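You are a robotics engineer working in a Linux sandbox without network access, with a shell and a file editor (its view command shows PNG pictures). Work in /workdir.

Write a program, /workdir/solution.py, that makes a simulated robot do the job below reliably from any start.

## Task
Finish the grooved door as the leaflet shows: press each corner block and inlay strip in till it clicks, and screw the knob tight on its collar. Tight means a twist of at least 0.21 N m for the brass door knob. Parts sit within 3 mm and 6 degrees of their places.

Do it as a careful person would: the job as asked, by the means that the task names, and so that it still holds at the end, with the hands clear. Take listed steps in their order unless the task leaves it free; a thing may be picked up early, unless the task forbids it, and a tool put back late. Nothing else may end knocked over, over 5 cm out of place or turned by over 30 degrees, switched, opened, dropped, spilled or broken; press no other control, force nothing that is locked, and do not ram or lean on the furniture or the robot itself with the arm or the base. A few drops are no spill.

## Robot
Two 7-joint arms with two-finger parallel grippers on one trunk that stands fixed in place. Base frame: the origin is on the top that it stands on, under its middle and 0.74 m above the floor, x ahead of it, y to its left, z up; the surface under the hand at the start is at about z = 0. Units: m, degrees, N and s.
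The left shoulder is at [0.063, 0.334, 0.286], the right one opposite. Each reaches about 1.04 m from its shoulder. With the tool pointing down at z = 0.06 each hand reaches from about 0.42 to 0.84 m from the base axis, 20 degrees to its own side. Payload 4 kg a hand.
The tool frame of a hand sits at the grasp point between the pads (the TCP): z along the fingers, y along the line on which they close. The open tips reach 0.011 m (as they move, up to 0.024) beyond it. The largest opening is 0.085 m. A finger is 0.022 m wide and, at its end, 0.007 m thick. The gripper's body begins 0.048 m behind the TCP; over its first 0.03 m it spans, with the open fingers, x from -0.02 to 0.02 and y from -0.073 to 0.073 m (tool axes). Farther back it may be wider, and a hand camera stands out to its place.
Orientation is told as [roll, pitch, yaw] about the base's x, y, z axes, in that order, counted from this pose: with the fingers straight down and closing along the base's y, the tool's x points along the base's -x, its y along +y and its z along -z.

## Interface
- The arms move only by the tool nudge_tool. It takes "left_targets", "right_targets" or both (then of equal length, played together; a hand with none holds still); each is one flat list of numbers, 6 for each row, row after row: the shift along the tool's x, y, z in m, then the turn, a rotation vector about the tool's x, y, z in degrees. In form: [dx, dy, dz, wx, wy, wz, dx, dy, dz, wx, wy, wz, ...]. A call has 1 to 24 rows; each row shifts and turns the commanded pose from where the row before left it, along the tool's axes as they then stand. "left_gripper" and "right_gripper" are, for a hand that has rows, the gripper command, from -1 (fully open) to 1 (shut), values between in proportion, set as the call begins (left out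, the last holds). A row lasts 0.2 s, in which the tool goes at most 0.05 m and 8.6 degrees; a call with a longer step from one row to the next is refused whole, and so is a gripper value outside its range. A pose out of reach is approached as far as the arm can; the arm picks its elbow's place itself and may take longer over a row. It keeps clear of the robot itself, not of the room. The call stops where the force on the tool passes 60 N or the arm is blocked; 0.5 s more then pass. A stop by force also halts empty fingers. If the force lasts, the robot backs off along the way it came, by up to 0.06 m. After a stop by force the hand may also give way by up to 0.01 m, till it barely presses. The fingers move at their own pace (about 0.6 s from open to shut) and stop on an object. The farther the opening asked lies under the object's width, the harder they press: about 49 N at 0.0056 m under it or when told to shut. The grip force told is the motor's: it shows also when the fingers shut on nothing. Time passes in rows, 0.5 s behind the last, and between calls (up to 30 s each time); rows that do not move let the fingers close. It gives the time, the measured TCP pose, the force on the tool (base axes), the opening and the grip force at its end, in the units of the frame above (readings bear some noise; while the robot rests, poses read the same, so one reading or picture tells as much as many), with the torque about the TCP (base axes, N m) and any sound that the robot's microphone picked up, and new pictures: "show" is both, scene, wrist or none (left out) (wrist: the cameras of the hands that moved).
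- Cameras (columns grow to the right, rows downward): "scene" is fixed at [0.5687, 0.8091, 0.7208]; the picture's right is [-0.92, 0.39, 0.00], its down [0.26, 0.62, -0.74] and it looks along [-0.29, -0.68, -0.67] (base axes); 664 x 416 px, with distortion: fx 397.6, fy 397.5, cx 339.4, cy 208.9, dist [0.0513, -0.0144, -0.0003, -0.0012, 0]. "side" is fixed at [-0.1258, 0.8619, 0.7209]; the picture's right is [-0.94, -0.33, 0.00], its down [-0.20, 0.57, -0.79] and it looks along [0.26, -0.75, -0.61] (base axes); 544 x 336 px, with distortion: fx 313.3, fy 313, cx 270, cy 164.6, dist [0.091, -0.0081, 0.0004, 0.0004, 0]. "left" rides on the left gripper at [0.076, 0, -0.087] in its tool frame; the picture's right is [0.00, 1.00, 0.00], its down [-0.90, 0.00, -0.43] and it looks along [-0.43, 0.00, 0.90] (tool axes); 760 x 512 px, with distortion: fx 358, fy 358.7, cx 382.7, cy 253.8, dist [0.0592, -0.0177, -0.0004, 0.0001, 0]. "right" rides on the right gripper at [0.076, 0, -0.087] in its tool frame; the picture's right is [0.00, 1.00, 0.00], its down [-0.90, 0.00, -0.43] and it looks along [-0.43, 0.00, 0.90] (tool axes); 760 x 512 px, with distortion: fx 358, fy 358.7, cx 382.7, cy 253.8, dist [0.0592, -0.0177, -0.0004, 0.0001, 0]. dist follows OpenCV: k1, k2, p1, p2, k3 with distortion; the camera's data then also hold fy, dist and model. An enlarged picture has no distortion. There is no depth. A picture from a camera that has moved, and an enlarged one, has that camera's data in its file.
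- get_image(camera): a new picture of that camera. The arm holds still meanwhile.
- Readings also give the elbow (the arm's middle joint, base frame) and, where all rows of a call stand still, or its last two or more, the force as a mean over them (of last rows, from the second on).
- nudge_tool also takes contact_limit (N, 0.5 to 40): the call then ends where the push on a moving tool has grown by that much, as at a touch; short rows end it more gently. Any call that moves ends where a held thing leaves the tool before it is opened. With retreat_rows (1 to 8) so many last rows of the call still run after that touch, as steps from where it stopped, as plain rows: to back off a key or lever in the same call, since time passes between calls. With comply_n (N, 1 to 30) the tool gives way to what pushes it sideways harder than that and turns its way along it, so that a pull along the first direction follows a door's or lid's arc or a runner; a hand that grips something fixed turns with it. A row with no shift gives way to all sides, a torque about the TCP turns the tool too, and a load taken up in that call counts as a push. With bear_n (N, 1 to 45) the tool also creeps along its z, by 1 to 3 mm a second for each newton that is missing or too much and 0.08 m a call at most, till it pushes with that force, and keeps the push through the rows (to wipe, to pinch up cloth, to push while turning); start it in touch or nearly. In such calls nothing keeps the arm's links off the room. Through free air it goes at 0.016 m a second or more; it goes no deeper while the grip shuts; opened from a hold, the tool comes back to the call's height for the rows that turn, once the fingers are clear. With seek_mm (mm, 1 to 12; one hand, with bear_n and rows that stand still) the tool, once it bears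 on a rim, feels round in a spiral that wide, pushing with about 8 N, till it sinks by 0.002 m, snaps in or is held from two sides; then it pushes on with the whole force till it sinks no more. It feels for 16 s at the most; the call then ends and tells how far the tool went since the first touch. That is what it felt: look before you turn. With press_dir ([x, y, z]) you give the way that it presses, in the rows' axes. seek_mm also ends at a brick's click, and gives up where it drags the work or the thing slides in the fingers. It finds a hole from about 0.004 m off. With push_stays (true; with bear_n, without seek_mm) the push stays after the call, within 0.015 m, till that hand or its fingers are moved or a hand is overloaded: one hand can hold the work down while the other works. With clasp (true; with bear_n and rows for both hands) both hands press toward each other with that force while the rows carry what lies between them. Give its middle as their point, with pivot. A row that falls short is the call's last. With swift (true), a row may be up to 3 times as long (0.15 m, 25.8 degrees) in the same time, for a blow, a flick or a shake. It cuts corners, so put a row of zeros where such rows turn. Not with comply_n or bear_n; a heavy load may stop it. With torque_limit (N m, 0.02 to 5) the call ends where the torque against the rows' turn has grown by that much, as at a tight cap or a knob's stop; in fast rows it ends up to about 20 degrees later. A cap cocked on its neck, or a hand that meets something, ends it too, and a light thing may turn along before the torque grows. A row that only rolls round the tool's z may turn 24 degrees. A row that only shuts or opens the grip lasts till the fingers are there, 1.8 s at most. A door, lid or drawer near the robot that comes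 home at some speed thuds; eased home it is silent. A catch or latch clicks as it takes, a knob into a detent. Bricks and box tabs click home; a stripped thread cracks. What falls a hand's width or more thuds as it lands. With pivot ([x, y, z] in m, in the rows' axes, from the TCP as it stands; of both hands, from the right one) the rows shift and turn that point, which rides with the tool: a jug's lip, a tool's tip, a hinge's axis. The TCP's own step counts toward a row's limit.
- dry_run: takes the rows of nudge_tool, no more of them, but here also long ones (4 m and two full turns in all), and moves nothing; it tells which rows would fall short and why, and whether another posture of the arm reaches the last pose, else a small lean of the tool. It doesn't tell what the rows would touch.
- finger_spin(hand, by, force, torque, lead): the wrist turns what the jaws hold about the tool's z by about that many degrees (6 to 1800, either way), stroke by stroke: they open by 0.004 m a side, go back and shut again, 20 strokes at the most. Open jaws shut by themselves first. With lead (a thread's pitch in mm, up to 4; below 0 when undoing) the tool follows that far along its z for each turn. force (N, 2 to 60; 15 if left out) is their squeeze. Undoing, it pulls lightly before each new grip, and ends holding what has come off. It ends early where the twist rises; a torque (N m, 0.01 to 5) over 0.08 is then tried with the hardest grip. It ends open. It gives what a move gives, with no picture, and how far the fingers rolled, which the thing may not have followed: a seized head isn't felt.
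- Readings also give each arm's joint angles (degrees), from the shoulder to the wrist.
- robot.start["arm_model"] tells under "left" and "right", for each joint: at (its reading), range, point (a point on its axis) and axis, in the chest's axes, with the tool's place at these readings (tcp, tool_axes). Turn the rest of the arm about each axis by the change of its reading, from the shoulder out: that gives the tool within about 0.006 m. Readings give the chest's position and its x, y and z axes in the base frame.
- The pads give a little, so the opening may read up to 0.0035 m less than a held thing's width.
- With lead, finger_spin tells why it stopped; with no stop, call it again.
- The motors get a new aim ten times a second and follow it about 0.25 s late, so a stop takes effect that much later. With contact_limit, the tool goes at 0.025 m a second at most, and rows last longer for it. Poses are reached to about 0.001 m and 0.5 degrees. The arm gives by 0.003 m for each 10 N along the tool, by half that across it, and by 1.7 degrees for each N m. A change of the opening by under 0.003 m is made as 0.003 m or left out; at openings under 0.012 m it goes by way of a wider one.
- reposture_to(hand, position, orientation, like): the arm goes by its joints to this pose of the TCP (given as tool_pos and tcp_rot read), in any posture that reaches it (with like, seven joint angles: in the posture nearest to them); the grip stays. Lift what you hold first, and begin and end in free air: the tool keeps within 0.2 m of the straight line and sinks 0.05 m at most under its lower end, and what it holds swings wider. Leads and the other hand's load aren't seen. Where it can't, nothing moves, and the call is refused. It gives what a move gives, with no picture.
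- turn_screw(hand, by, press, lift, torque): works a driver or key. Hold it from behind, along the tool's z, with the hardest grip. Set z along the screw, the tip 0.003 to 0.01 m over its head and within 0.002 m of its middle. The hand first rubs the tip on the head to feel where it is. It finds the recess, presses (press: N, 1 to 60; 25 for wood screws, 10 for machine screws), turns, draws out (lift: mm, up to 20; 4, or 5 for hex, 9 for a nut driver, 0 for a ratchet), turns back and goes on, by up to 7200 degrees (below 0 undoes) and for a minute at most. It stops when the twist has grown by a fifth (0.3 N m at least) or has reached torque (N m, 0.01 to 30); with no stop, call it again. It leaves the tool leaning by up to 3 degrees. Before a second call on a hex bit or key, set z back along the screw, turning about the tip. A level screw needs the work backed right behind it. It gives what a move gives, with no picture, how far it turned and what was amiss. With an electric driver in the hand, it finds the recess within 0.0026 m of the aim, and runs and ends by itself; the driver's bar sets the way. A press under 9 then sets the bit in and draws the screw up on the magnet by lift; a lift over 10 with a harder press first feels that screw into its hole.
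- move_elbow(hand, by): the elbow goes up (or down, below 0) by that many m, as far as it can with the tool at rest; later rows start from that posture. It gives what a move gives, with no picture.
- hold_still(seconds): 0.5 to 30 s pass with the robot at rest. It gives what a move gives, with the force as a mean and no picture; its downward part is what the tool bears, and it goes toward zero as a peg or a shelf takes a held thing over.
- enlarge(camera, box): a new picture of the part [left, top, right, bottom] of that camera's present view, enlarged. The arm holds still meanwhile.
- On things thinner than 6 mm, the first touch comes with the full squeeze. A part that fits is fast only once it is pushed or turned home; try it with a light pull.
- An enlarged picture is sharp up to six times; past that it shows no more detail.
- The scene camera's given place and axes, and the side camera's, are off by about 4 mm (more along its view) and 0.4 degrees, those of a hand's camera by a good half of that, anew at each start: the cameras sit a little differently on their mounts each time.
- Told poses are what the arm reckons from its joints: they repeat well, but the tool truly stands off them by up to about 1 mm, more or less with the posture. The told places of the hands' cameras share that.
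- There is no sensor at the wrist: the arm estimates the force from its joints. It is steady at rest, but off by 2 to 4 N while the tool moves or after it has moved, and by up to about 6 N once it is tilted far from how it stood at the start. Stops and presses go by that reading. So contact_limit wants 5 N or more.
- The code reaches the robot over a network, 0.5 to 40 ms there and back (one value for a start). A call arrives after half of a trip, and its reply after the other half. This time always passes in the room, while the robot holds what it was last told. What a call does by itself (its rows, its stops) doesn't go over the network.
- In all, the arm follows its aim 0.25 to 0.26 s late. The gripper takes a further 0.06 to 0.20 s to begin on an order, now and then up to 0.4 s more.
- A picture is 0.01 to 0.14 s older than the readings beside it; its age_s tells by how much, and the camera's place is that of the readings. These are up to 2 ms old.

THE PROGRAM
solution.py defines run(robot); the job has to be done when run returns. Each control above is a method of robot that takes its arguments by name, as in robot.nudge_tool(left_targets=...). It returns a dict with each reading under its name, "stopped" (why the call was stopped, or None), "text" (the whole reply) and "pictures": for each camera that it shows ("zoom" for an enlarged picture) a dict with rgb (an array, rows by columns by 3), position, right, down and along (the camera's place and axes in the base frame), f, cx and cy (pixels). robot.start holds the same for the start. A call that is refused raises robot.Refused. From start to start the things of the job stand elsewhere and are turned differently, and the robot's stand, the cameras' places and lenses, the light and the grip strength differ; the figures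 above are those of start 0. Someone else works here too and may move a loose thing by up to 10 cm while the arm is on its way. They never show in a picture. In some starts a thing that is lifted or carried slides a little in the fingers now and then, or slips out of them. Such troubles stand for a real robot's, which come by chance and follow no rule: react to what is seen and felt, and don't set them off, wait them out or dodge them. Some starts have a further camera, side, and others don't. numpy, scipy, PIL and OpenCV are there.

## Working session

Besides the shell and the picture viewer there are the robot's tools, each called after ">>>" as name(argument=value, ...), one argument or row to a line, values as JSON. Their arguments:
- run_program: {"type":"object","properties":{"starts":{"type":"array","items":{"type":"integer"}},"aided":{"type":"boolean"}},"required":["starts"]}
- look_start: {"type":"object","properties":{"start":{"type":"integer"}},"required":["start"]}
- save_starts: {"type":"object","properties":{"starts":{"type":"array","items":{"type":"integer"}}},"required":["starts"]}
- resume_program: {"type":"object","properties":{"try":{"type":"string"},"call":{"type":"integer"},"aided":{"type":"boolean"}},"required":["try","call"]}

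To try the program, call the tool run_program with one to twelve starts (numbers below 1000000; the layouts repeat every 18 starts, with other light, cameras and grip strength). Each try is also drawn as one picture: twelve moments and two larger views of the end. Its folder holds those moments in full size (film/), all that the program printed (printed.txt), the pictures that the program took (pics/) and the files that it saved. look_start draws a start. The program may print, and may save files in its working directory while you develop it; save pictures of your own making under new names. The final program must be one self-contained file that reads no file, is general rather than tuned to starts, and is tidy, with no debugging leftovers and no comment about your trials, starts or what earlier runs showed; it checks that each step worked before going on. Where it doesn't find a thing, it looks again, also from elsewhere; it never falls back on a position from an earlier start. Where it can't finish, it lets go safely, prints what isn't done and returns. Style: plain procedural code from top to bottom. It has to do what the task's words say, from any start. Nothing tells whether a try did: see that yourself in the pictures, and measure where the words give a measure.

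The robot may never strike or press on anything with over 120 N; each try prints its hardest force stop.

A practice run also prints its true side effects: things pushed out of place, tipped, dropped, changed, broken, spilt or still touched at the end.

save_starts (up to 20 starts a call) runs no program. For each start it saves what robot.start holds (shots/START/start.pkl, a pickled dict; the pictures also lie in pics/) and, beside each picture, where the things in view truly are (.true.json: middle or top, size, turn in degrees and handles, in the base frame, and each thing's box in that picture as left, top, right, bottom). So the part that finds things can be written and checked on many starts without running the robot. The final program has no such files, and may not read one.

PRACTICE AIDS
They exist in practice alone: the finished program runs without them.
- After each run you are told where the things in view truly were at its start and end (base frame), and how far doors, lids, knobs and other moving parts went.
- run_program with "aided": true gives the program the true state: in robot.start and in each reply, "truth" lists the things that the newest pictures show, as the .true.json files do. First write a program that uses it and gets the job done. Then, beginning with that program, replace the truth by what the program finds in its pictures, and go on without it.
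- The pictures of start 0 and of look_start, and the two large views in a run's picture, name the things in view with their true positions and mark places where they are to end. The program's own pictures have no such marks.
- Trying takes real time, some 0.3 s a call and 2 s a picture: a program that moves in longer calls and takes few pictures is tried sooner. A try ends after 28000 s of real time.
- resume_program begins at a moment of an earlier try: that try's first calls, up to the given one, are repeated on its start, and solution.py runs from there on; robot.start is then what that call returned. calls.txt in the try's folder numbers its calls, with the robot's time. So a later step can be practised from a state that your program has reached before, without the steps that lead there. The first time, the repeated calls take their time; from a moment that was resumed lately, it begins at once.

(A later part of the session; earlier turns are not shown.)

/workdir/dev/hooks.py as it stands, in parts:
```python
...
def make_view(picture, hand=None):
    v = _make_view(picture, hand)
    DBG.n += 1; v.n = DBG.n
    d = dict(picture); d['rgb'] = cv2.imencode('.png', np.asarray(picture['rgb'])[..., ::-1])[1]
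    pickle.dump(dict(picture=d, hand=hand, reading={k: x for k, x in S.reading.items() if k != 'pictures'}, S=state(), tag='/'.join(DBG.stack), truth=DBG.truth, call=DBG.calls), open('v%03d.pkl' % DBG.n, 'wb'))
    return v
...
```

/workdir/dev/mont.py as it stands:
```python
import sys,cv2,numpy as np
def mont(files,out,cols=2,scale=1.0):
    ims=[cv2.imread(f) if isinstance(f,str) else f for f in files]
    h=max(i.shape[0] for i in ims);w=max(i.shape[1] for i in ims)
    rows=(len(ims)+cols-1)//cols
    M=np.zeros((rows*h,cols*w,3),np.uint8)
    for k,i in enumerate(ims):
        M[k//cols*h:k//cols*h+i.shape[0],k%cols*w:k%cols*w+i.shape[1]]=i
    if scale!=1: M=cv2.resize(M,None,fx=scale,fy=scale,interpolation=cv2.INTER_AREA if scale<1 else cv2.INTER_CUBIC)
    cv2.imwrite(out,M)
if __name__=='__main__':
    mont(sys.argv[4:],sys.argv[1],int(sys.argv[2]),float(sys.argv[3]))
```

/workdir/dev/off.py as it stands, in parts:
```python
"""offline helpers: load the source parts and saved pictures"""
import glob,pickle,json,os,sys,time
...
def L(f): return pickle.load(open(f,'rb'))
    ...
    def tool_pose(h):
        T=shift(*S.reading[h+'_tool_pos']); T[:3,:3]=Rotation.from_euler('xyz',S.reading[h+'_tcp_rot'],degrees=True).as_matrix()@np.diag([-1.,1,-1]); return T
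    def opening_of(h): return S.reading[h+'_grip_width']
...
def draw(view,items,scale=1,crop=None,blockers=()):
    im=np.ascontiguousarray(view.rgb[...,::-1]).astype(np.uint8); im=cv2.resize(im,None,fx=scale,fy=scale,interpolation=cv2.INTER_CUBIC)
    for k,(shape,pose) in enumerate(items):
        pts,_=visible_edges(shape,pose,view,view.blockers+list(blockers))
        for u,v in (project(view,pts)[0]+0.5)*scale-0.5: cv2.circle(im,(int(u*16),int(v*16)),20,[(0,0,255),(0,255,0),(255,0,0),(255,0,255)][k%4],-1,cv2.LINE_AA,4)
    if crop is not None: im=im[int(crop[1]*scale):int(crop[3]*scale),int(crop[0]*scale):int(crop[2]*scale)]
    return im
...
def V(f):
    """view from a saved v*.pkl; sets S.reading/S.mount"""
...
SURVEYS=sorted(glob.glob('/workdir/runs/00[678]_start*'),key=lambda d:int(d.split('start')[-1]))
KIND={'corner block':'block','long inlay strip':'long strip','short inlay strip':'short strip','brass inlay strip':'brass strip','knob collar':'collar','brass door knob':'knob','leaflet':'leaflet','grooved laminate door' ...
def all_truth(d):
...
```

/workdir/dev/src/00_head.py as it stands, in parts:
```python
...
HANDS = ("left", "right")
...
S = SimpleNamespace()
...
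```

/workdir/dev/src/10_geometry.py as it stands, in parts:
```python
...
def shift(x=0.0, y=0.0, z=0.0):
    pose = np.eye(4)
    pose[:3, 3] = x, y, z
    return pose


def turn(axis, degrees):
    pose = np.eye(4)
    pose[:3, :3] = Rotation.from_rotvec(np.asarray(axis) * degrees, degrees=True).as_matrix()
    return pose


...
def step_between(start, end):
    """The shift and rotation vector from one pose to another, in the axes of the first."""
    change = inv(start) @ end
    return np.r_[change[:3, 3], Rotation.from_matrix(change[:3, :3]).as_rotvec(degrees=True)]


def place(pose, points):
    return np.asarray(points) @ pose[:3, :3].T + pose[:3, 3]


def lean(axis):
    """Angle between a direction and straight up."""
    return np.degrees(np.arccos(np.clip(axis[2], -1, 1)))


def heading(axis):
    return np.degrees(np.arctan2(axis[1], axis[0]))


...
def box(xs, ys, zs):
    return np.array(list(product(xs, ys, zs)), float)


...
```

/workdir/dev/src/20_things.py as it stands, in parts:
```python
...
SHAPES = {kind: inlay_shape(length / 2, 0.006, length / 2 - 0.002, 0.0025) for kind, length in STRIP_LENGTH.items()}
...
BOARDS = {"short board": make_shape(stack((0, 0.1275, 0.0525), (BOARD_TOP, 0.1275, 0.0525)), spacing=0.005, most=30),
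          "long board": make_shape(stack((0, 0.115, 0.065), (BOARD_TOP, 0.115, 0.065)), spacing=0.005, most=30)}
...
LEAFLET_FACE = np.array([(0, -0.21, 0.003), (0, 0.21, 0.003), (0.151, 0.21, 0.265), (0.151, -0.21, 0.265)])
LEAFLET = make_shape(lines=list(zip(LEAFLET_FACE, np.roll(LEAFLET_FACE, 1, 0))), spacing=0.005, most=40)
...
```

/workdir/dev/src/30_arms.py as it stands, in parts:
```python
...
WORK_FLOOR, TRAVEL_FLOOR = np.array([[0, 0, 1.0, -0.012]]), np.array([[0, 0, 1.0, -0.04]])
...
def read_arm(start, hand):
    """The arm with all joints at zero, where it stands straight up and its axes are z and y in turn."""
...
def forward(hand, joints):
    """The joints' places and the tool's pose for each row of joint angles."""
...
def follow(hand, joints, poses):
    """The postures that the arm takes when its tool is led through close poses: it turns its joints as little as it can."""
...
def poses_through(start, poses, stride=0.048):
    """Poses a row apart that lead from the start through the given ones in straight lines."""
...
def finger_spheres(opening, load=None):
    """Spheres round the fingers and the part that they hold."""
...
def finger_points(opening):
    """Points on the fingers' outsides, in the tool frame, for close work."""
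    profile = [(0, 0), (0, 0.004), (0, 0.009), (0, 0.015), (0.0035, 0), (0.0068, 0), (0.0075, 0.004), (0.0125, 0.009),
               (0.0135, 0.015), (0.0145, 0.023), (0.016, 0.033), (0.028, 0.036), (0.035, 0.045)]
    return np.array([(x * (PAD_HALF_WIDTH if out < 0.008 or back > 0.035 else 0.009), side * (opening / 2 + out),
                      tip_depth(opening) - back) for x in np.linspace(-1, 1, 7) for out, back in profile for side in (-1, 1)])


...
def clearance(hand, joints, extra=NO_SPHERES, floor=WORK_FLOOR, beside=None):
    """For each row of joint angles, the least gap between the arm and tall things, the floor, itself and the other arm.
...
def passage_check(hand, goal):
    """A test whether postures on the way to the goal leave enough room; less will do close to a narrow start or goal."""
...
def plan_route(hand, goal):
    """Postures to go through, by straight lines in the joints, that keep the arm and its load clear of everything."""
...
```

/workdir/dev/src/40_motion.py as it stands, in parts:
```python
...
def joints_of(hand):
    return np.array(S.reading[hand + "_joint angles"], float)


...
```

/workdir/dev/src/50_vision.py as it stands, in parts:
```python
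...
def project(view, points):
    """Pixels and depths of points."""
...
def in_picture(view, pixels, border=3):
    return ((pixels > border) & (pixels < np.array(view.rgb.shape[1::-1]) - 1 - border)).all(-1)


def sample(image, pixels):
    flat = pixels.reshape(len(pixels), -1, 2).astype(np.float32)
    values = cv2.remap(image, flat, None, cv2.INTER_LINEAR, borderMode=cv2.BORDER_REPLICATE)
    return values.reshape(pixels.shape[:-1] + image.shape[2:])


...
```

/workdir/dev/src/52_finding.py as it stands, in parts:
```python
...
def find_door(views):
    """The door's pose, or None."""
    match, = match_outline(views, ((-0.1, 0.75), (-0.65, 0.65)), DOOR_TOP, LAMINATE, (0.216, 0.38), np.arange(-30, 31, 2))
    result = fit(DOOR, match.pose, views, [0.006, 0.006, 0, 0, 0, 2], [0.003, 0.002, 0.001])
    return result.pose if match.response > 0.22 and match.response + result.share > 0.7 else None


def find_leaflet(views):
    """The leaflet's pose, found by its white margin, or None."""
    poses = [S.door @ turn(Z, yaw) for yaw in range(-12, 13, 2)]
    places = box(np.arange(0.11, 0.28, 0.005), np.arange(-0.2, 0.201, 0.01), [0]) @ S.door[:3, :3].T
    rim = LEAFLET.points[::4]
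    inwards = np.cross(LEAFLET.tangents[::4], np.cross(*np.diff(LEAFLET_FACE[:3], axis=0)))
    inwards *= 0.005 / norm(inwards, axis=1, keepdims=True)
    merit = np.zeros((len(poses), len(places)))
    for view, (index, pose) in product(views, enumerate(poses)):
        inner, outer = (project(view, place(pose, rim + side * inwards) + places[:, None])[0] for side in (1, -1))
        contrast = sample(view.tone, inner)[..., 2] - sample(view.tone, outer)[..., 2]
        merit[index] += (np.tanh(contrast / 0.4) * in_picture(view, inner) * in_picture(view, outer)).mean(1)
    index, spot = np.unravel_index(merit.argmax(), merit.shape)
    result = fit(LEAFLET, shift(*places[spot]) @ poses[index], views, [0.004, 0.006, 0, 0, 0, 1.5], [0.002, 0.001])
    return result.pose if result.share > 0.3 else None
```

View /workdir/runs/012_start43/film.png

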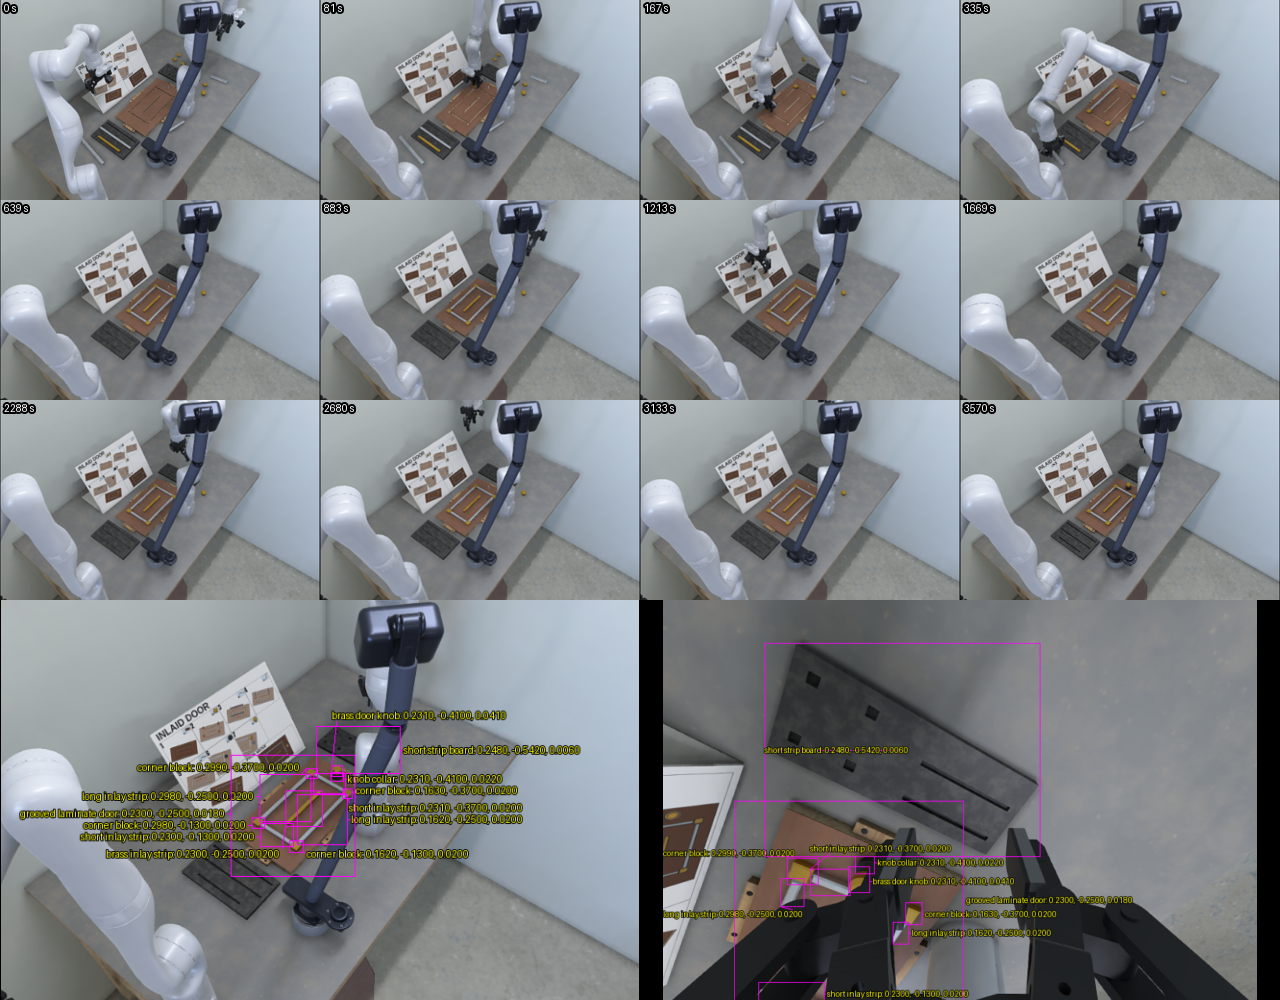

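```bash
cd /workdir; cat > dev/t5.py <<'E'
exec(open('/workdir/dev/off.py').read())
d='runs/012_start43'
ims=[]
for f in sorted(glob.glob(d+'/v*.pkl')):
    x=L(f)
    if 486<=x['call']<=500 or 1585<=x['call']<=1595:
        v=V(f); print(f[-8:],x['call'],x['tag'], [t['centre'] for t in v.truth if 'collar' in t['name']]); ims.append(draw(v,[]))
mont(ims[:9],'dev/m.png',3,0.66)
E
python3 dev/t5.py
```

```text
v104.pkl 489 fit_part/search_near [[0.242, -0.554, 0.016]]
v105.pkl 491 fit_part/search_near [[0.242, -0.554, 0.016]]
v106.pkl 494 fit_part/examine [[0.242, -0.554, 0.016]]
v107.pkl 496 fit_part/search_near [[0.242, -0.554, 0.016]]
v108.pkl 498 fit_part/search_near [[0.242, -0.554, 0.016]]
v503.pkl 1585 fit_part/survey [[0.242, -0.554, 0.016]]
v504.pkl 1587 fit_part/examine [[0.242, -0.554, 0.016]]
v505.pkl 1590 fit_part/pick_up [[0.242, -0.554, 0.016]]
```

View /workdir/dev/m.png

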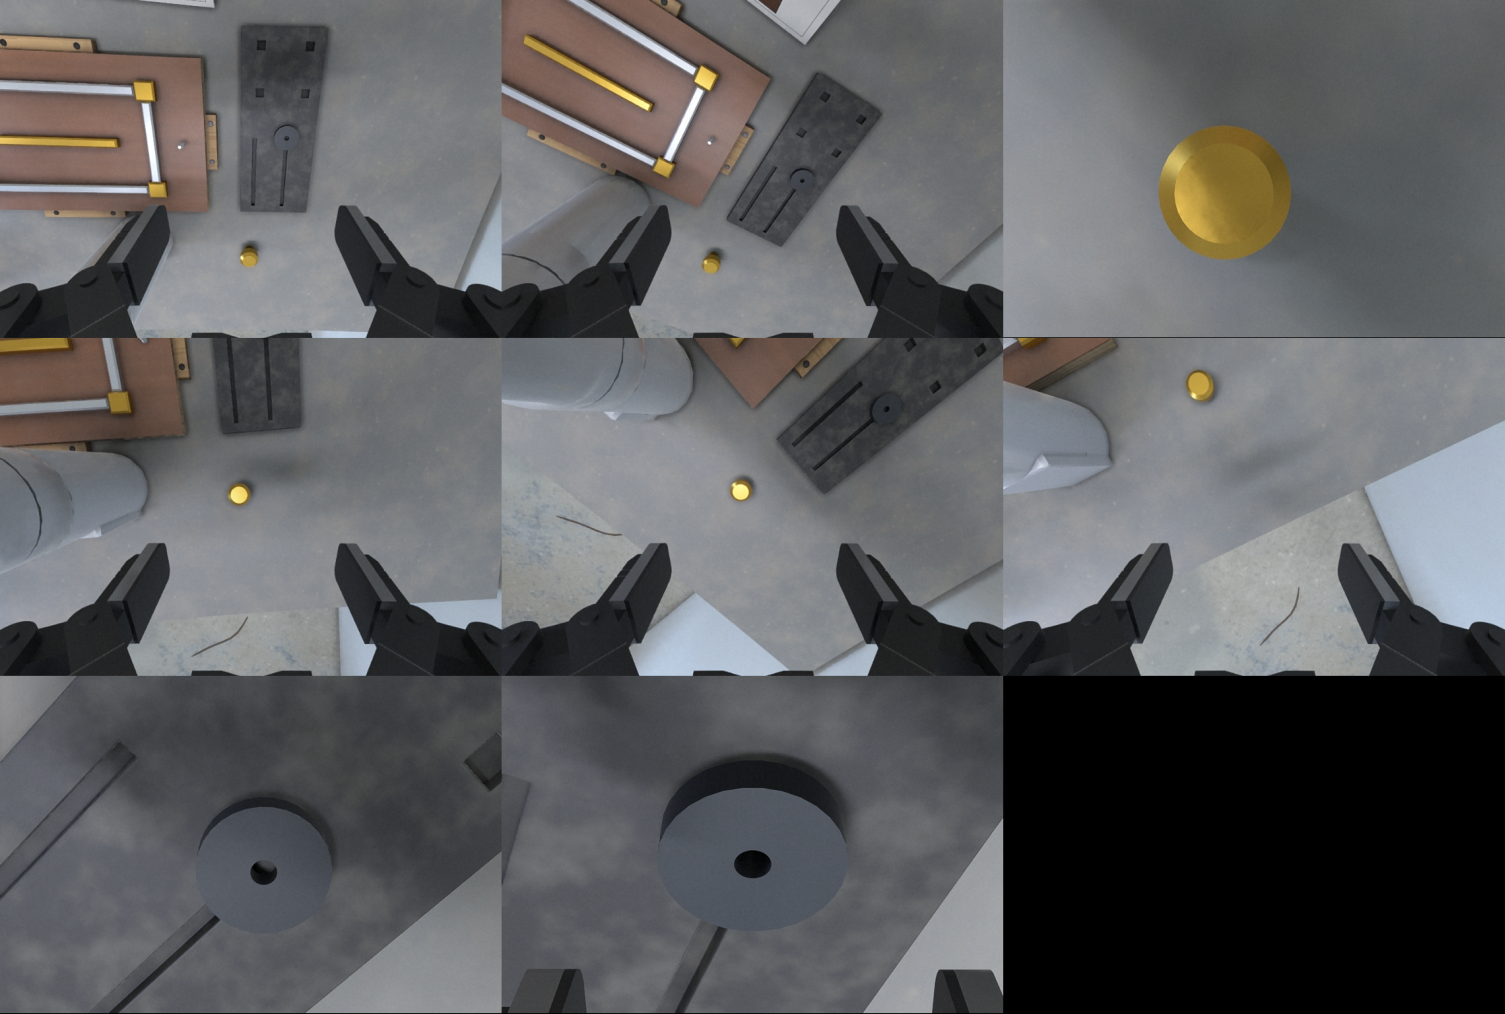

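```bash
cd /workdir
ls shots/0 shots/0/pics; cat dev/lay.py | head -20; cat dev/par.sh
cat > dev/t5.py <<'E'
exec(open('/workdir/dev/off.py').read())
for n in range(18):
    st=L('shots/%d/start.pkl'%n); S.reading=st
    S.arms={h:read_arm(st,h) for h in HANDS}; S.leaflet=[]
    vs=[make_view(p,k if k in HANDS else None) for k,p in st['pictures'].items()]
    T={}
    for f in glob.glob('shots/%d/**/*.true.json'%n,recursive=True):
        j=json.load(open(f))
        for t in (j if isinstance(j,list) else j.get('things',[])): T[t['name']]=t
    t=T['leaflet']; dr=T['grooved laminate door']
    true=shift(*t['centre'][:2])@turn(Z,t['yaw']+90)@shift(-0.0965); tdoor=shift(*dr['centre'][:2])@turn(Z,dr['yaw']+90)
    out=[]
    for sub in (vs,[v for v in vs if not v.hand],[vs[list(st['pictures']).index('scene')]]):
        S.door=find_door(sub)
        if S.door is None: out.append('no door'); continue
        lf=find_leaflet(sub)
        out.append('none' if lf is None else str((step_between(true,lf)[[0,1,5]]*[1e3,1e3,1]).round(1))+' rel '+str((step_between(inv(tdoor)@true,inv(S.door)@lf)[[0,1,5]]*[1e3,1e3,1]).round(1)))
    print(n,' | '.join(out))
E
python3 dev/t5.py
```

```text
shots/0:
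pics
start.pkl

shots/0/pics:
000_left.json
000_left.png
000_left.true.json
000_right.json
000_right.png
000_right.true.json
000_scene.json
000_scene.png
000_scene.true.json
000_side.json
000_side.png
000_side.true.json
import json,glob,pickle
for s in range(18):
    d=pickle.load(open(f'shots/{s}/start.pkl','rb'))
    seen={}
    for f in glob.glob(f'shots/{s}/pics/*.true.json'):
        for t in json.load(open(f))['things']:
            seen[(t['name'],tuple(t['centre']))]=t
    print('==',s,d['left_tool_pos'],d['left_tcp_rot'],d['right_tool_pos'],d['right_tcp_rot'],list(d['pictures']),d['pictures']['scene']['position'], d['chest position'])
    for k in sorted(seen):
        t=seen[k]
        print('  ',t['name'],t['centre'],t['size'],t['yaw'],t['tilt'],t['foot_top_z'], {a:b for a,b in t.items() if a not in('name','centre','size','yaw','tilt','foot_top_z','box')} or '')
#!/bin/bash
export OMP_NUM_THREADS=1 OPENBLAS_NUM_THREADS=1; cd /workdir
(python3 $1 0 > /tmp/a.txt 2>&1 &  python3 $1 1 > /tmp/b.txt 2>&1; wait); cat /tmp/a.txt /tmp/b.txt
0 [-2.5  3.7 -0.5] rel [-2.8  1.3 -0.9] | [-1.6  2.8 -0.6] rel [14.3  9.7 -0.3] | [-14.5   4.3  -0.9] rel [ 1.4 11.6 -0.6]
1 [-3.6 -3.3  1.3] rel [-0.2 -6.8 -0.1] | [-6.1 -7.1 -0.6] rel [ 1.1 -4.1 -0.3] | [-5.3 -8.9 -0.6] rel [ 2.1  1.6 -0.4]
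2 [-7.6 19.1 -0.4] rel [-7.7 21.7 -0.2] | [-8.2 19.8 -0.4] rel [-2.9  4.8 -0.3] | [-9.  21.1 -0.3] rel [-3.6  6.1 -0.2]
3 [ 3.3  2.2 -0.8] rel [-0.6 -2.2 -0.8] | [ 3.9 11.7 -0.3] rel [ 0.   7.2 -0.3] | [ 1.7  2.  -0.5] rel [-1.7  0.3 -0.1]
4 [-1.6 -2.3  0.2] rel [-2.5 -1.8  0.4] | no door | no door
5 [ 3.2  0.9 -0.1] rel [-0.2  1.1 -0.3] | [ 3.   1.7 -0. ] rel [ 2.   0.4 -0.2] | [ 2.9  1.1 -0.1] rel [ 2.   0.  -0.2]
6 [ 2.1 -3.4  0.6] rel [-0.8  5.   0.6] | [-6.8  0.8 -0.8] rel [-4.1  9.9 -0.8] | [ 5.1 -6.4 -1.2] rel [ 1.3 -0.6 -1.5]Traceback (most recent call last):
  File "/workdir/dev/t5.py", line 10, in <module>
    t=T['leaflet']; dr=T['grooved laminate door']
                       ~^^^^^^^^^^^^^^^^^^^^^^^^^
KeyError: 'grooved laminate door'
```

```bash
cd /workdir; python3 - <<'E'
import re
p='dev/src/52_finding.py'; s=open(p).read()
i=s.index('def find_leaflet')
s=s[:i]+'''def find_leaflet(views, guess=None):
    """The leaflet's pose, close to a guess or anywhere behind the door, found by its white margin; or None."""
    guess, (depth, width, angle) = (S.door @ shift(0.195), (0.085, 0.2, 12)) if guess is None else (guess, (0.025, 0.035, 2))
    poses = [guess @ turn(Z, yaw) for yaw in range(-angle, angle + 1, 2)]
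    places = box(np.arange(-depth, depth, 0.005), np.arange(-width, width, 0.008), [0]) @ guess[:3, :3].T
    rim = LEAFLET.points[::4]
    inwards = np.cross(LEAFLET.tangents[::4], np.cross(*np.diff(LEAFLET_FACE[:3], axis=0)))
    inwards *= 0.005 / norm(inwards, axis=1, keepdims=True)
    merit = np.zeros((len(poses), len(places))) - 0.3 * norm(places, axis=1)
    for view, (index, pose) in product(views, enumerate(poses)):
        inner, outer = (project(view, place(pose, rim + side * inwards) + places[:, None])[0] for side in (1, -1))
        contrast = (sample(view.tone, inner) - sample(view.tone, outer)).min(-1)
        merit[index] += (np.tanh(np.maximum(contrast, 0) / 0.3) * in_picture(view, inner) * in_picture(view, outer)).mean(1)
    index, spot = np.unravel_index(merit.argmax(), merit.shape)
    result = fit(LEAFLET, shift(*places[spot]) @ poses[index], views, [0.004, 0.006, 0, 0, 0, 1.5], [0.002, 0.001])
    return result.pose if result.share > 0.3 else None
'''
open(p,'w').write(s)
E
cat > dev/t5.py <<'E'
exec(open('/workdir/dev/off.py').read())
_fit=fit
def fit(*a):
    global last; last=_fit(*a); return last
ds=sorted(glob.glob('shots/*'),key=lambda d:int(d[6:]))
for d in ds[int(sys.argv[1])::2]:
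    st=L(d+'/start.pkl'); S.reading=st
    S.arms={h:read_arm(st,h) for h in HANDS}; S.leaflet=[]
    vs=[make_view(p,k if k in HANDS else None) for k,p in st['pictures'].items()]
    T={}
    for f in glob.glob(d+'/**/*.true.json',recursive=True):
        for t in json.load(open(f))['things']: T[t['name']]=t
    t=T['leaflet']
    true=shift(*t['centre'][:2])@turn(Z,t['yaw']+90)@shift(-0.0965)
    S.door=find_door(vs)
    if S.door is None: print(d,'no door'); continue
    o=[]
    for sub in (vs,[v for v in vs if v is not vs[list(st['pictures']).index('side')]] if 'side' in st['pictures'] else vs):
        lf=find_leaflet(sub)
        o.append('none' if lf is None else str((step_between(true,lf)[[0,1,5]]*[1e3,1e3,1]).round(0))+' %.2f'%last.share)
    print(d[6:],S.door[:2,3].round(3),*o)
E
dev/par.sh dev/t5.py
```

```text
0 [0.281 0.001] [-2.  4. -1.] 0.58 [-4. -3.  1.] 0.45
2 [0.33  0.148] [-4. -1. -1.] 0.53 [ 2.  6. -1.] 0.47
4 [0.331 0.05 ] [ 0. -3.  1.] 0.71 [ 3. -7.  0.] 0.76
6 [0.333 0.141] [ 2. -3.  1.] 0.55 [ 3. -3.  0.] 0.59
8 [0.333 0.042] [ 3.  0. -1.] 0.58 [ 3.  0. -1.] 0.83
10 [0.327 0.15 ] [-3. -2.  1.] 0.65 [-3. -2.  1.] 0.61
12 [0.337 0.148] [ 7.  2. -0.] 0.67 [ 8.  2. -0.] 0.65
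14 [0.332 0.051] [6. 1. 0.] 0.74 [-3. -2.  1.] 0.72
16 [0.279 0.1  ] [-3.  0.  1.] 0.55 [10.  2.  0.] 0.68
1 [0.326 0.149] [-4. -3.  1.] 0.49 [-3. -3.  1.] 0.56
3 [0.284 0.004] [ 3.  2. -1.] 0.64 [ 2.  1. -1.] 0.75
5 [0.333 0.149] [ 3.  1. -0.] 0.66 [ 3. -0. -0.] 0.71
7 [ 0.227 -0.255] [-3. -3.  0.] 0.72 [-2.  1. -0.] 0.64
9 [0.33  0.147] [ -2. -12.   0.] 0.67 [ -2. -13.   0.] 0.68
11 [0.281 0.099] [ 6. -1. -0.] 0.60 [ 1. -8. -0.] 0.52
13 [0.333 0.152] [-2.  0.  0.] 0.79 [-2.  0.  0.] 0.73
15 [0.331 0.103] [-3.  2. -1.] 0.64 [-3.  1. -1.] 0.80
17 [0.335 0.148] [ 6. -0. -1.] 0.61 [ 6. -0. -1.] 0.80
```

>>> save_starts(
  starts=[100,101,102,103,104,105,106,107,108,109,110,111,112,113,114,115,116,117,118,119],
)

```text
shots/100: start.pkl, pics/000_scene.true.json, pics/000_right.true.json, pics/000_left.true.json, pics/000_side.true.json
shots/101: start.pkl, pics/000_scene.true.json, pics/000_right.true.json, pics/000_left.true.json, pics/000_side.true.json
shots/102: start.pkl, pics/000_scene.true.json, pics/000_right.true.json, pics/000_left.true.json, pics/000_side.true.json
shots/103: start.pkl, pics/000_scene.true.json, pics/000_right.true.json, pics/000_left.true.json, pics/000_side.true.json
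shots/104: start.pkl, pics/000_scene.true.json, pics/000_right.true.json, pics/000_left.true.json, pics/000_side.true.json
shots/105: start.pkl, pics/000_scene.true.json, pics/000_right.true.json, pics/000_left.true.json, pics/000_side.true.json
shots/106: start.pkl, pics/000_scene.true.json, pics/000_right.true.json, pics/000_left.true.json, pics/000_side.true.json
shots/107: start.pkl, pics/000_scene.true.json, pics/000_right.true.json, pics/000_left.true.json, pics/000_side.true.json
shots/108: start.pkl, pics/000_scene.true.json, pics/000_right.true.json, pics/000_left.true.json, pics/000_side.true.json
shots/109: start.pkl, pics/000_scene.true.json, pics/000_right.true.json, pics/000_left.true.json, pics/000_side.true.json
shots/110: start.pkl, pics/000_scene.true.json, pics/000_right.true.json, pics/000_left.true.json, pics/000_side.true.json
shots/111: start.pkl, pics/000_scene.true.json, pics/000_right.true.json, pics/000_left.true.json, pics/000_side.true.json
shots/112: start.pkl, pics/000_scene.true.json, pics/000_right.true.json, pics/000_left.true.json, pics/000_side.true.json
shots/113: start.pkl, pics/000_scene.true.json, pics/000_right.true.json, pics/000_left.true.json, pics/000_side.true.json
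shots/114: start.pkl, pics/000_scene.true.json, pics/000_right.true.json, pics/000_left.true.json, pics/000_side.true.json
shots/115: start.pkl, pics/000_scene.true.json, pics/000_right.true.json, pics/000_left.true.json, pics/000_side.true.json
shots/116: start.pkl, pics/000_scene.true.json, pics/000_right.true.json, pics/000_left.true.json, pics/000_side.true.json
shots/117: start.pkl, pics/000_scene.true.json, pics/000_right.true.json, pics/000_left.true.json, pics/000_side.true.json
shots/118: start.pkl, pics/000_scene.true.json, pics/000_right.true.json, pics/000_left.true.json, pics/000_side.true.json
shots/119: start.pkl, pics/000_scene.true.json, pics/000_right.true.json, pics/000_left.true.json, pics/000_side.true.json
```

```bash
cd /workdir; sed -i 's/for d in ds\[int/ds=ds[18:]\nfor d in ds[int/' dev/t5.py; sed -i "s/    t=T\['leaflet'\]/    t=T.get('leaflet'); print(list(st['pictures']) if 'side' not in st['pictures'] else '',end='')/" dev/t5.py; dev/par.sh dev/t5.py
```

```text
100 [0.33  0.146] [-2.  5.  0.] 0.61 [ -1. -13.  -0.] 0.63
102 [0.327 0.151] [-5.  2. -0.] 0.72 [-3. -0.  1.] 0.82
104 [0.33  0.052] [ 0.  0. -0.] 0.68 [ 0. -0. -0.] 0.78
106 [0.275 0.1  ] [-2.  9.  1.] 0.46 [-3. -2.  0.] 0.63
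108 [0.286 0.001] [ 2.  1. -0.] 0.69 [ 2.  1. -0.] 0.71
110 [0.33  0.151] [ 1.  2. -0.] 0.41 [ 2.  3. -1.] 0.50
112 [0.328 0.046] [-0. -6.  1.] 0.59 [ 2. -4.  1.] 0.69
114 [0.331 0.15 ] [-2.  1. -1.] 0.68 [ 2.  2. -0.] 0.75
116 [0.327 0.052] [-3.  2. -1.] 0.62 [-4.  5. -1.] 0.76
118 [0.328 0.152] [ 5.  2. -0.] 0.56 [5. 3. 0.] 0.67
101 [0.281 0.1  ] [-1. -1. -0.] 0.63 [-1. 12. -0.] 0.68
103 [0.329 0.15 ] [-2.  7.  0.] 0.52 [ 3. -5.  0.] 0.60
105 [0.327 0.102] [-7. -3.  1.] 0.44 [-6. -5. -1.] 0.69
107 [0.335 0.154] [2. 4. 0.] 0.61 [2. 4. 0.] 0.62
109 [0.331 0.153] [ 1.  2. -0.] 0.57 [ 1.  2. -0.] 0.67
111 [ 0.28  -0.002] [-3. -2.  0.] 0.59 [ 4. -9.  1.] 0.62
113 [0.329 0.15 ] [-3. -2.  1.] 0.62 [ 0. -9. -0.] 0.70
115 [ 0.235 -0.253] [ 1. -0. -1.] 0.52 [ 7. -2.  0.] 0.64
117 [0.33  0.149] [ 1. -1.  0.] 0.65 [1. 6. 0.] 0.68
119 [0.278 0.103] [ 1. -2. -0.] 0.61 [-3.  3. -0.] 0.67
```

```bash
cd /workdir; cat > dev/t5.py <<'E'
exec(open('/workdir/dev/off.py').read())
v=V('runs/012_start38/v049.pkl'); load=S.load['right']; shape=SHAPES['block']
print(load)
for rest in [np.eye(4)] + [turn(X, 90) @ turn(Z, yaw) for yaw in range(0, 360, 90)] + [turn(X, 180)]:
    pose=shift(0,0,-place(rest,shape.corners)[:,2].min())@rest; tool=pose@inv(load.grip)
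    print(lean(-(rest @ inv(load.grip))[:3, 2]), place(tool, finger_points(load.width + 0.012))[:,2].min(), place(tool, finger_points(load.width))[:,2].min())
E
python3 dev/t5.py
```

```text
namespace(kind='block', grip=array([[ 0.7096,  0.0036, -0.7046,  0.004 ],
       [-0.004 ,  1.    ,  0.001 , -0.0007],
       [ 0.7046,  0.0021,  0.7096,  0.0186],
       [ 0.    ,  0.    ,  0.    ,  1.    ]]), width=0.024, mishaps=0)
135.20151847879552 -0.03371445572996849 -0.0329939373403006
90.11802130577317 -0.04039479758467053 -0.03439277489229288
134.79823840811525 -0.027419120455720786 -0.026686027272422017
89.88197869422686 -0.04168256789829636 -0.0356846919764011
45.201761591884754 0.0037914698635655372 0.0031060844067690545
44.79848152120449 0.002200117560145688 0.001492137910576511
```

```bash
cd /workdir; cat > dev/t5.py <<'E'
exec(open('/workdir/dev/off.py').read())
for n in (38,40,41,43,45,57):
    d='runs/012_start%d'%n
    fs=sorted(glob.glob(d+'/v*.pkl')); 
    T={}
    for f in fs[:25]:
        for t in L(f)['truth']: T.setdefault(KIND[t['name']],t)
    v=V(fs[25])
    print(n,[(b.kind,(b.pose[:2,3]-T[b.kind]['centre'][:2]).round(4)*1e3,round(heading(b.pose[:3,0])-T[b.kind]['yaw']-90,1),round(b.share,2)) for b in S.boards], T['long board']['size'],T['short board']['size'])
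v=V('runs/012_start57/v061.pkl'); print(v.tag)
ims=[draw(v,[(BOARDS[b.kind],b.pose) for b in S.boards])]
v=V('runs/012_start57/v060.pkl'); ims.append(draw(v,[(BOARDS[b.kind],b.pose) for b in S.boards]))
mont(ims,'dev/m.png',2,0.9)
E
python3 dev/t5.py
```

```text
38 [('short board', array([-1.1,  0.8]), np.float64(-0.4), np.float64(0.63)), ('long board', array([0.2, 0.8]), np.float64(-0.5), np.float64(0.56))] [0.13, 0.23, 0.012] [0.105, 0.255, 0.012]
40 [('short board', array([-1.3,  1.3]), np.float64(0.4), np.float64(0.63)), ('long board', array([ 1.2, -1.4]), np.float64(0.3), np.float64(0.46))] [0.13, 0.23, 0.012] [0.105, 0.255, 0.012]
41 [('short board', array([-0.4,  0.2]), np.float64(-0.1), np.float64(0.66)), ('long board', array([ 0.2, -0.5]), np.float64(-0.6), np.float64(0.72))] [0.13, 0.23, 0.012] [0.105, 0.255, 0.012]
43 [('short board', array([-0.9,  0.1]), np.float64(-0.1), np.float64(0.71)), ('long board', array([0.1, 1.4]), np.float64(-0.2), np.float64(0.73))] [0.13, 0.23, 0.012] [0.105, 0.255, 0.012]
45 [('short board', array([-1.9,  1.5]), np.float64(0.1), np.float64(0.67)), ('long board', array([-1.4,  1.8]), np.float64(0.2), np.float64(0.6))] [0.13, 0.23, 0.012] [0.105, 0.255, 0.012]
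57 [('short board', array([-0.5, -0.9]), np.float64(0.1), np.float64(0.71)), ('long board', array([5.5, 0.2]), np.float64(-0.4), np.float64(0.4))] [0.13, 0.23, 0.012] [0.105, 0.255, 0.012]
fit_part/pick_up
```

View /workdir/dev/m.png

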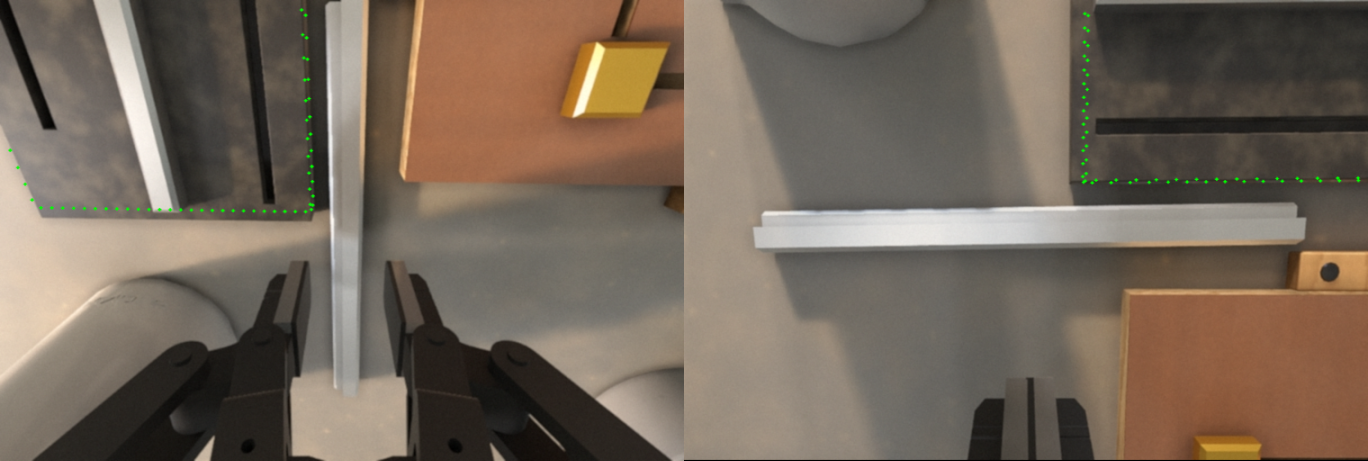

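```bash
cd /workdir; grep -h -e plan_handover -e 'no clear' runs/012_start{57,43}/log.txt | grep -B1 'no clear' | cut -c1-330; cat > dev/t5.py <<'E'
exec(open('/workdir/dev/off.py').read())
v=V('runs/012_start57/v073.pkl'); print(v.tag, joints_of('right'), joints_of('left'), opening_of('left'))
goal=np.array([95, 47, -15, 95, 59, 86, -59.])
extra=finger_spheres(opening_of('left'))
print(clearance('left',np.array([joints_of('left'),goal]),extra,TRAVEL_FLOOR))
print(forward('left',goal)[1][0], tool_pose('right'))
ok=passage_check('left',goal)
for i in range(4):
    t=time.time()
    try: print(np.round(plan_route('left',goal)), time.time()-t)
    except Trouble as e: print(e, time.time()-t)
T=forward('left',goal)[1][0]
for b in (0,0.01,0.03,0.05,0.08,0.12):
    q=follow('left',goal,poses_through(T,[T@shift(0,0,-b)],0.01))[-1]; print(b,clearance('left',q[None],extra,TRAVEL_FLOOR), ok(q[None]))
E
python3 dev/t5.py
```

```text
[411 #295]  < plan_handover -> {giving={hand=right joints=[  34.   34.    0.  103.  -28.   70. -103.] cost=0.1744 gap=0.0768} taking={hand=left joints=[ 95.  47. -15.  95.  59.  86. -59.] cost=0.7014 gap=0.0284} load={kind=long strip grip=P([-42.4  -0.   32. ]|[180.   0.   0.]) cost=1.4148} cost=2.9282}  
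[417 #297]  X hand_over TROUBLE no clear way for the left arm
--
[342 #261]  < plan_handover -> {giving={hand=right joints=[  41.   32.    0.  106.  -20.   72. -113.] cost=0.1876 gap=0.0773} taking={hand=left joints=[ 91.  50. -30.  90.  63.  95. -60.] cost=0.9773 gap=0.0263} load={kind=long strip grip=P([-21.2   0.   32. ]|[180.   0. 180.]) cost=0.7074} cost=2.5268}  
[347 #263]  X hand_over TROUBLE no clear way for the left arm
fit_part [ 47.8  34.9  19.6 103.4 -36.   75.4 -93.8] [-38.7   6.3  24.  121.7  -3.4  52.2   4.6] 0.0279
[0.1332 0.0249]
[[ 0.1618 -0.5261  0.8349  0.194 ]
 [-0.9868 -0.0824  0.1393 -0.1095]
 [-0.0045 -0.8464 -0.5325  0.1704]
 [ 0.      0.      0.      1.    ]] [[ 0.0359 -0.8292 -0.5579  0.258 ]
 [-0.9779 -0.1443  0.1516 -0.0265]
 [-0.2062  0.5401 -0.816   0.1515]
 [ 0.      0.      0.      1.    ]]
[[ 76.   6. -16.  97.  44. 107. -57.]
 [ 90.  34. -22.  91.  47.  82. -59.]
 [ 95.  47. -15.  95.  59.  86. -59.]] 5.376939535140991
[[ 73.  17.  -1. 112.  24.  96. -26.]
 [ 96.  44. -18.  69.  20.  98. -34.]
 [ 95.  47. -15.  95.  59.  86. -59.]] 3.2009527683258057
[[ 64. -78. -14. 143.  73.  77. -16.]
 [ 94.  42. -15.  94.  59.  85. -59.]
 [ 95.  47. -15.  95.  59.  86. -59.]] 4.387229919433594
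[[ 88.  24. -11. 122.  55.  94. -71.]
 [ 88.  34. -14.  97.  49. 103. -46.]
 [ 96.  38. -12.  94.  40. 103. -51.]
 [ 92.  47. -19.  82.  44.  88. -48.]
 [ 95.  47. -15.  95.  59.  86. -59.]] 3.563452959060669
0 [0.0249] True
0.01 [0.0201] False
0.03 [0.013] False
0.05 [0.009] False
0.08 [0.0023] False
0.12 [-0.016] False
```

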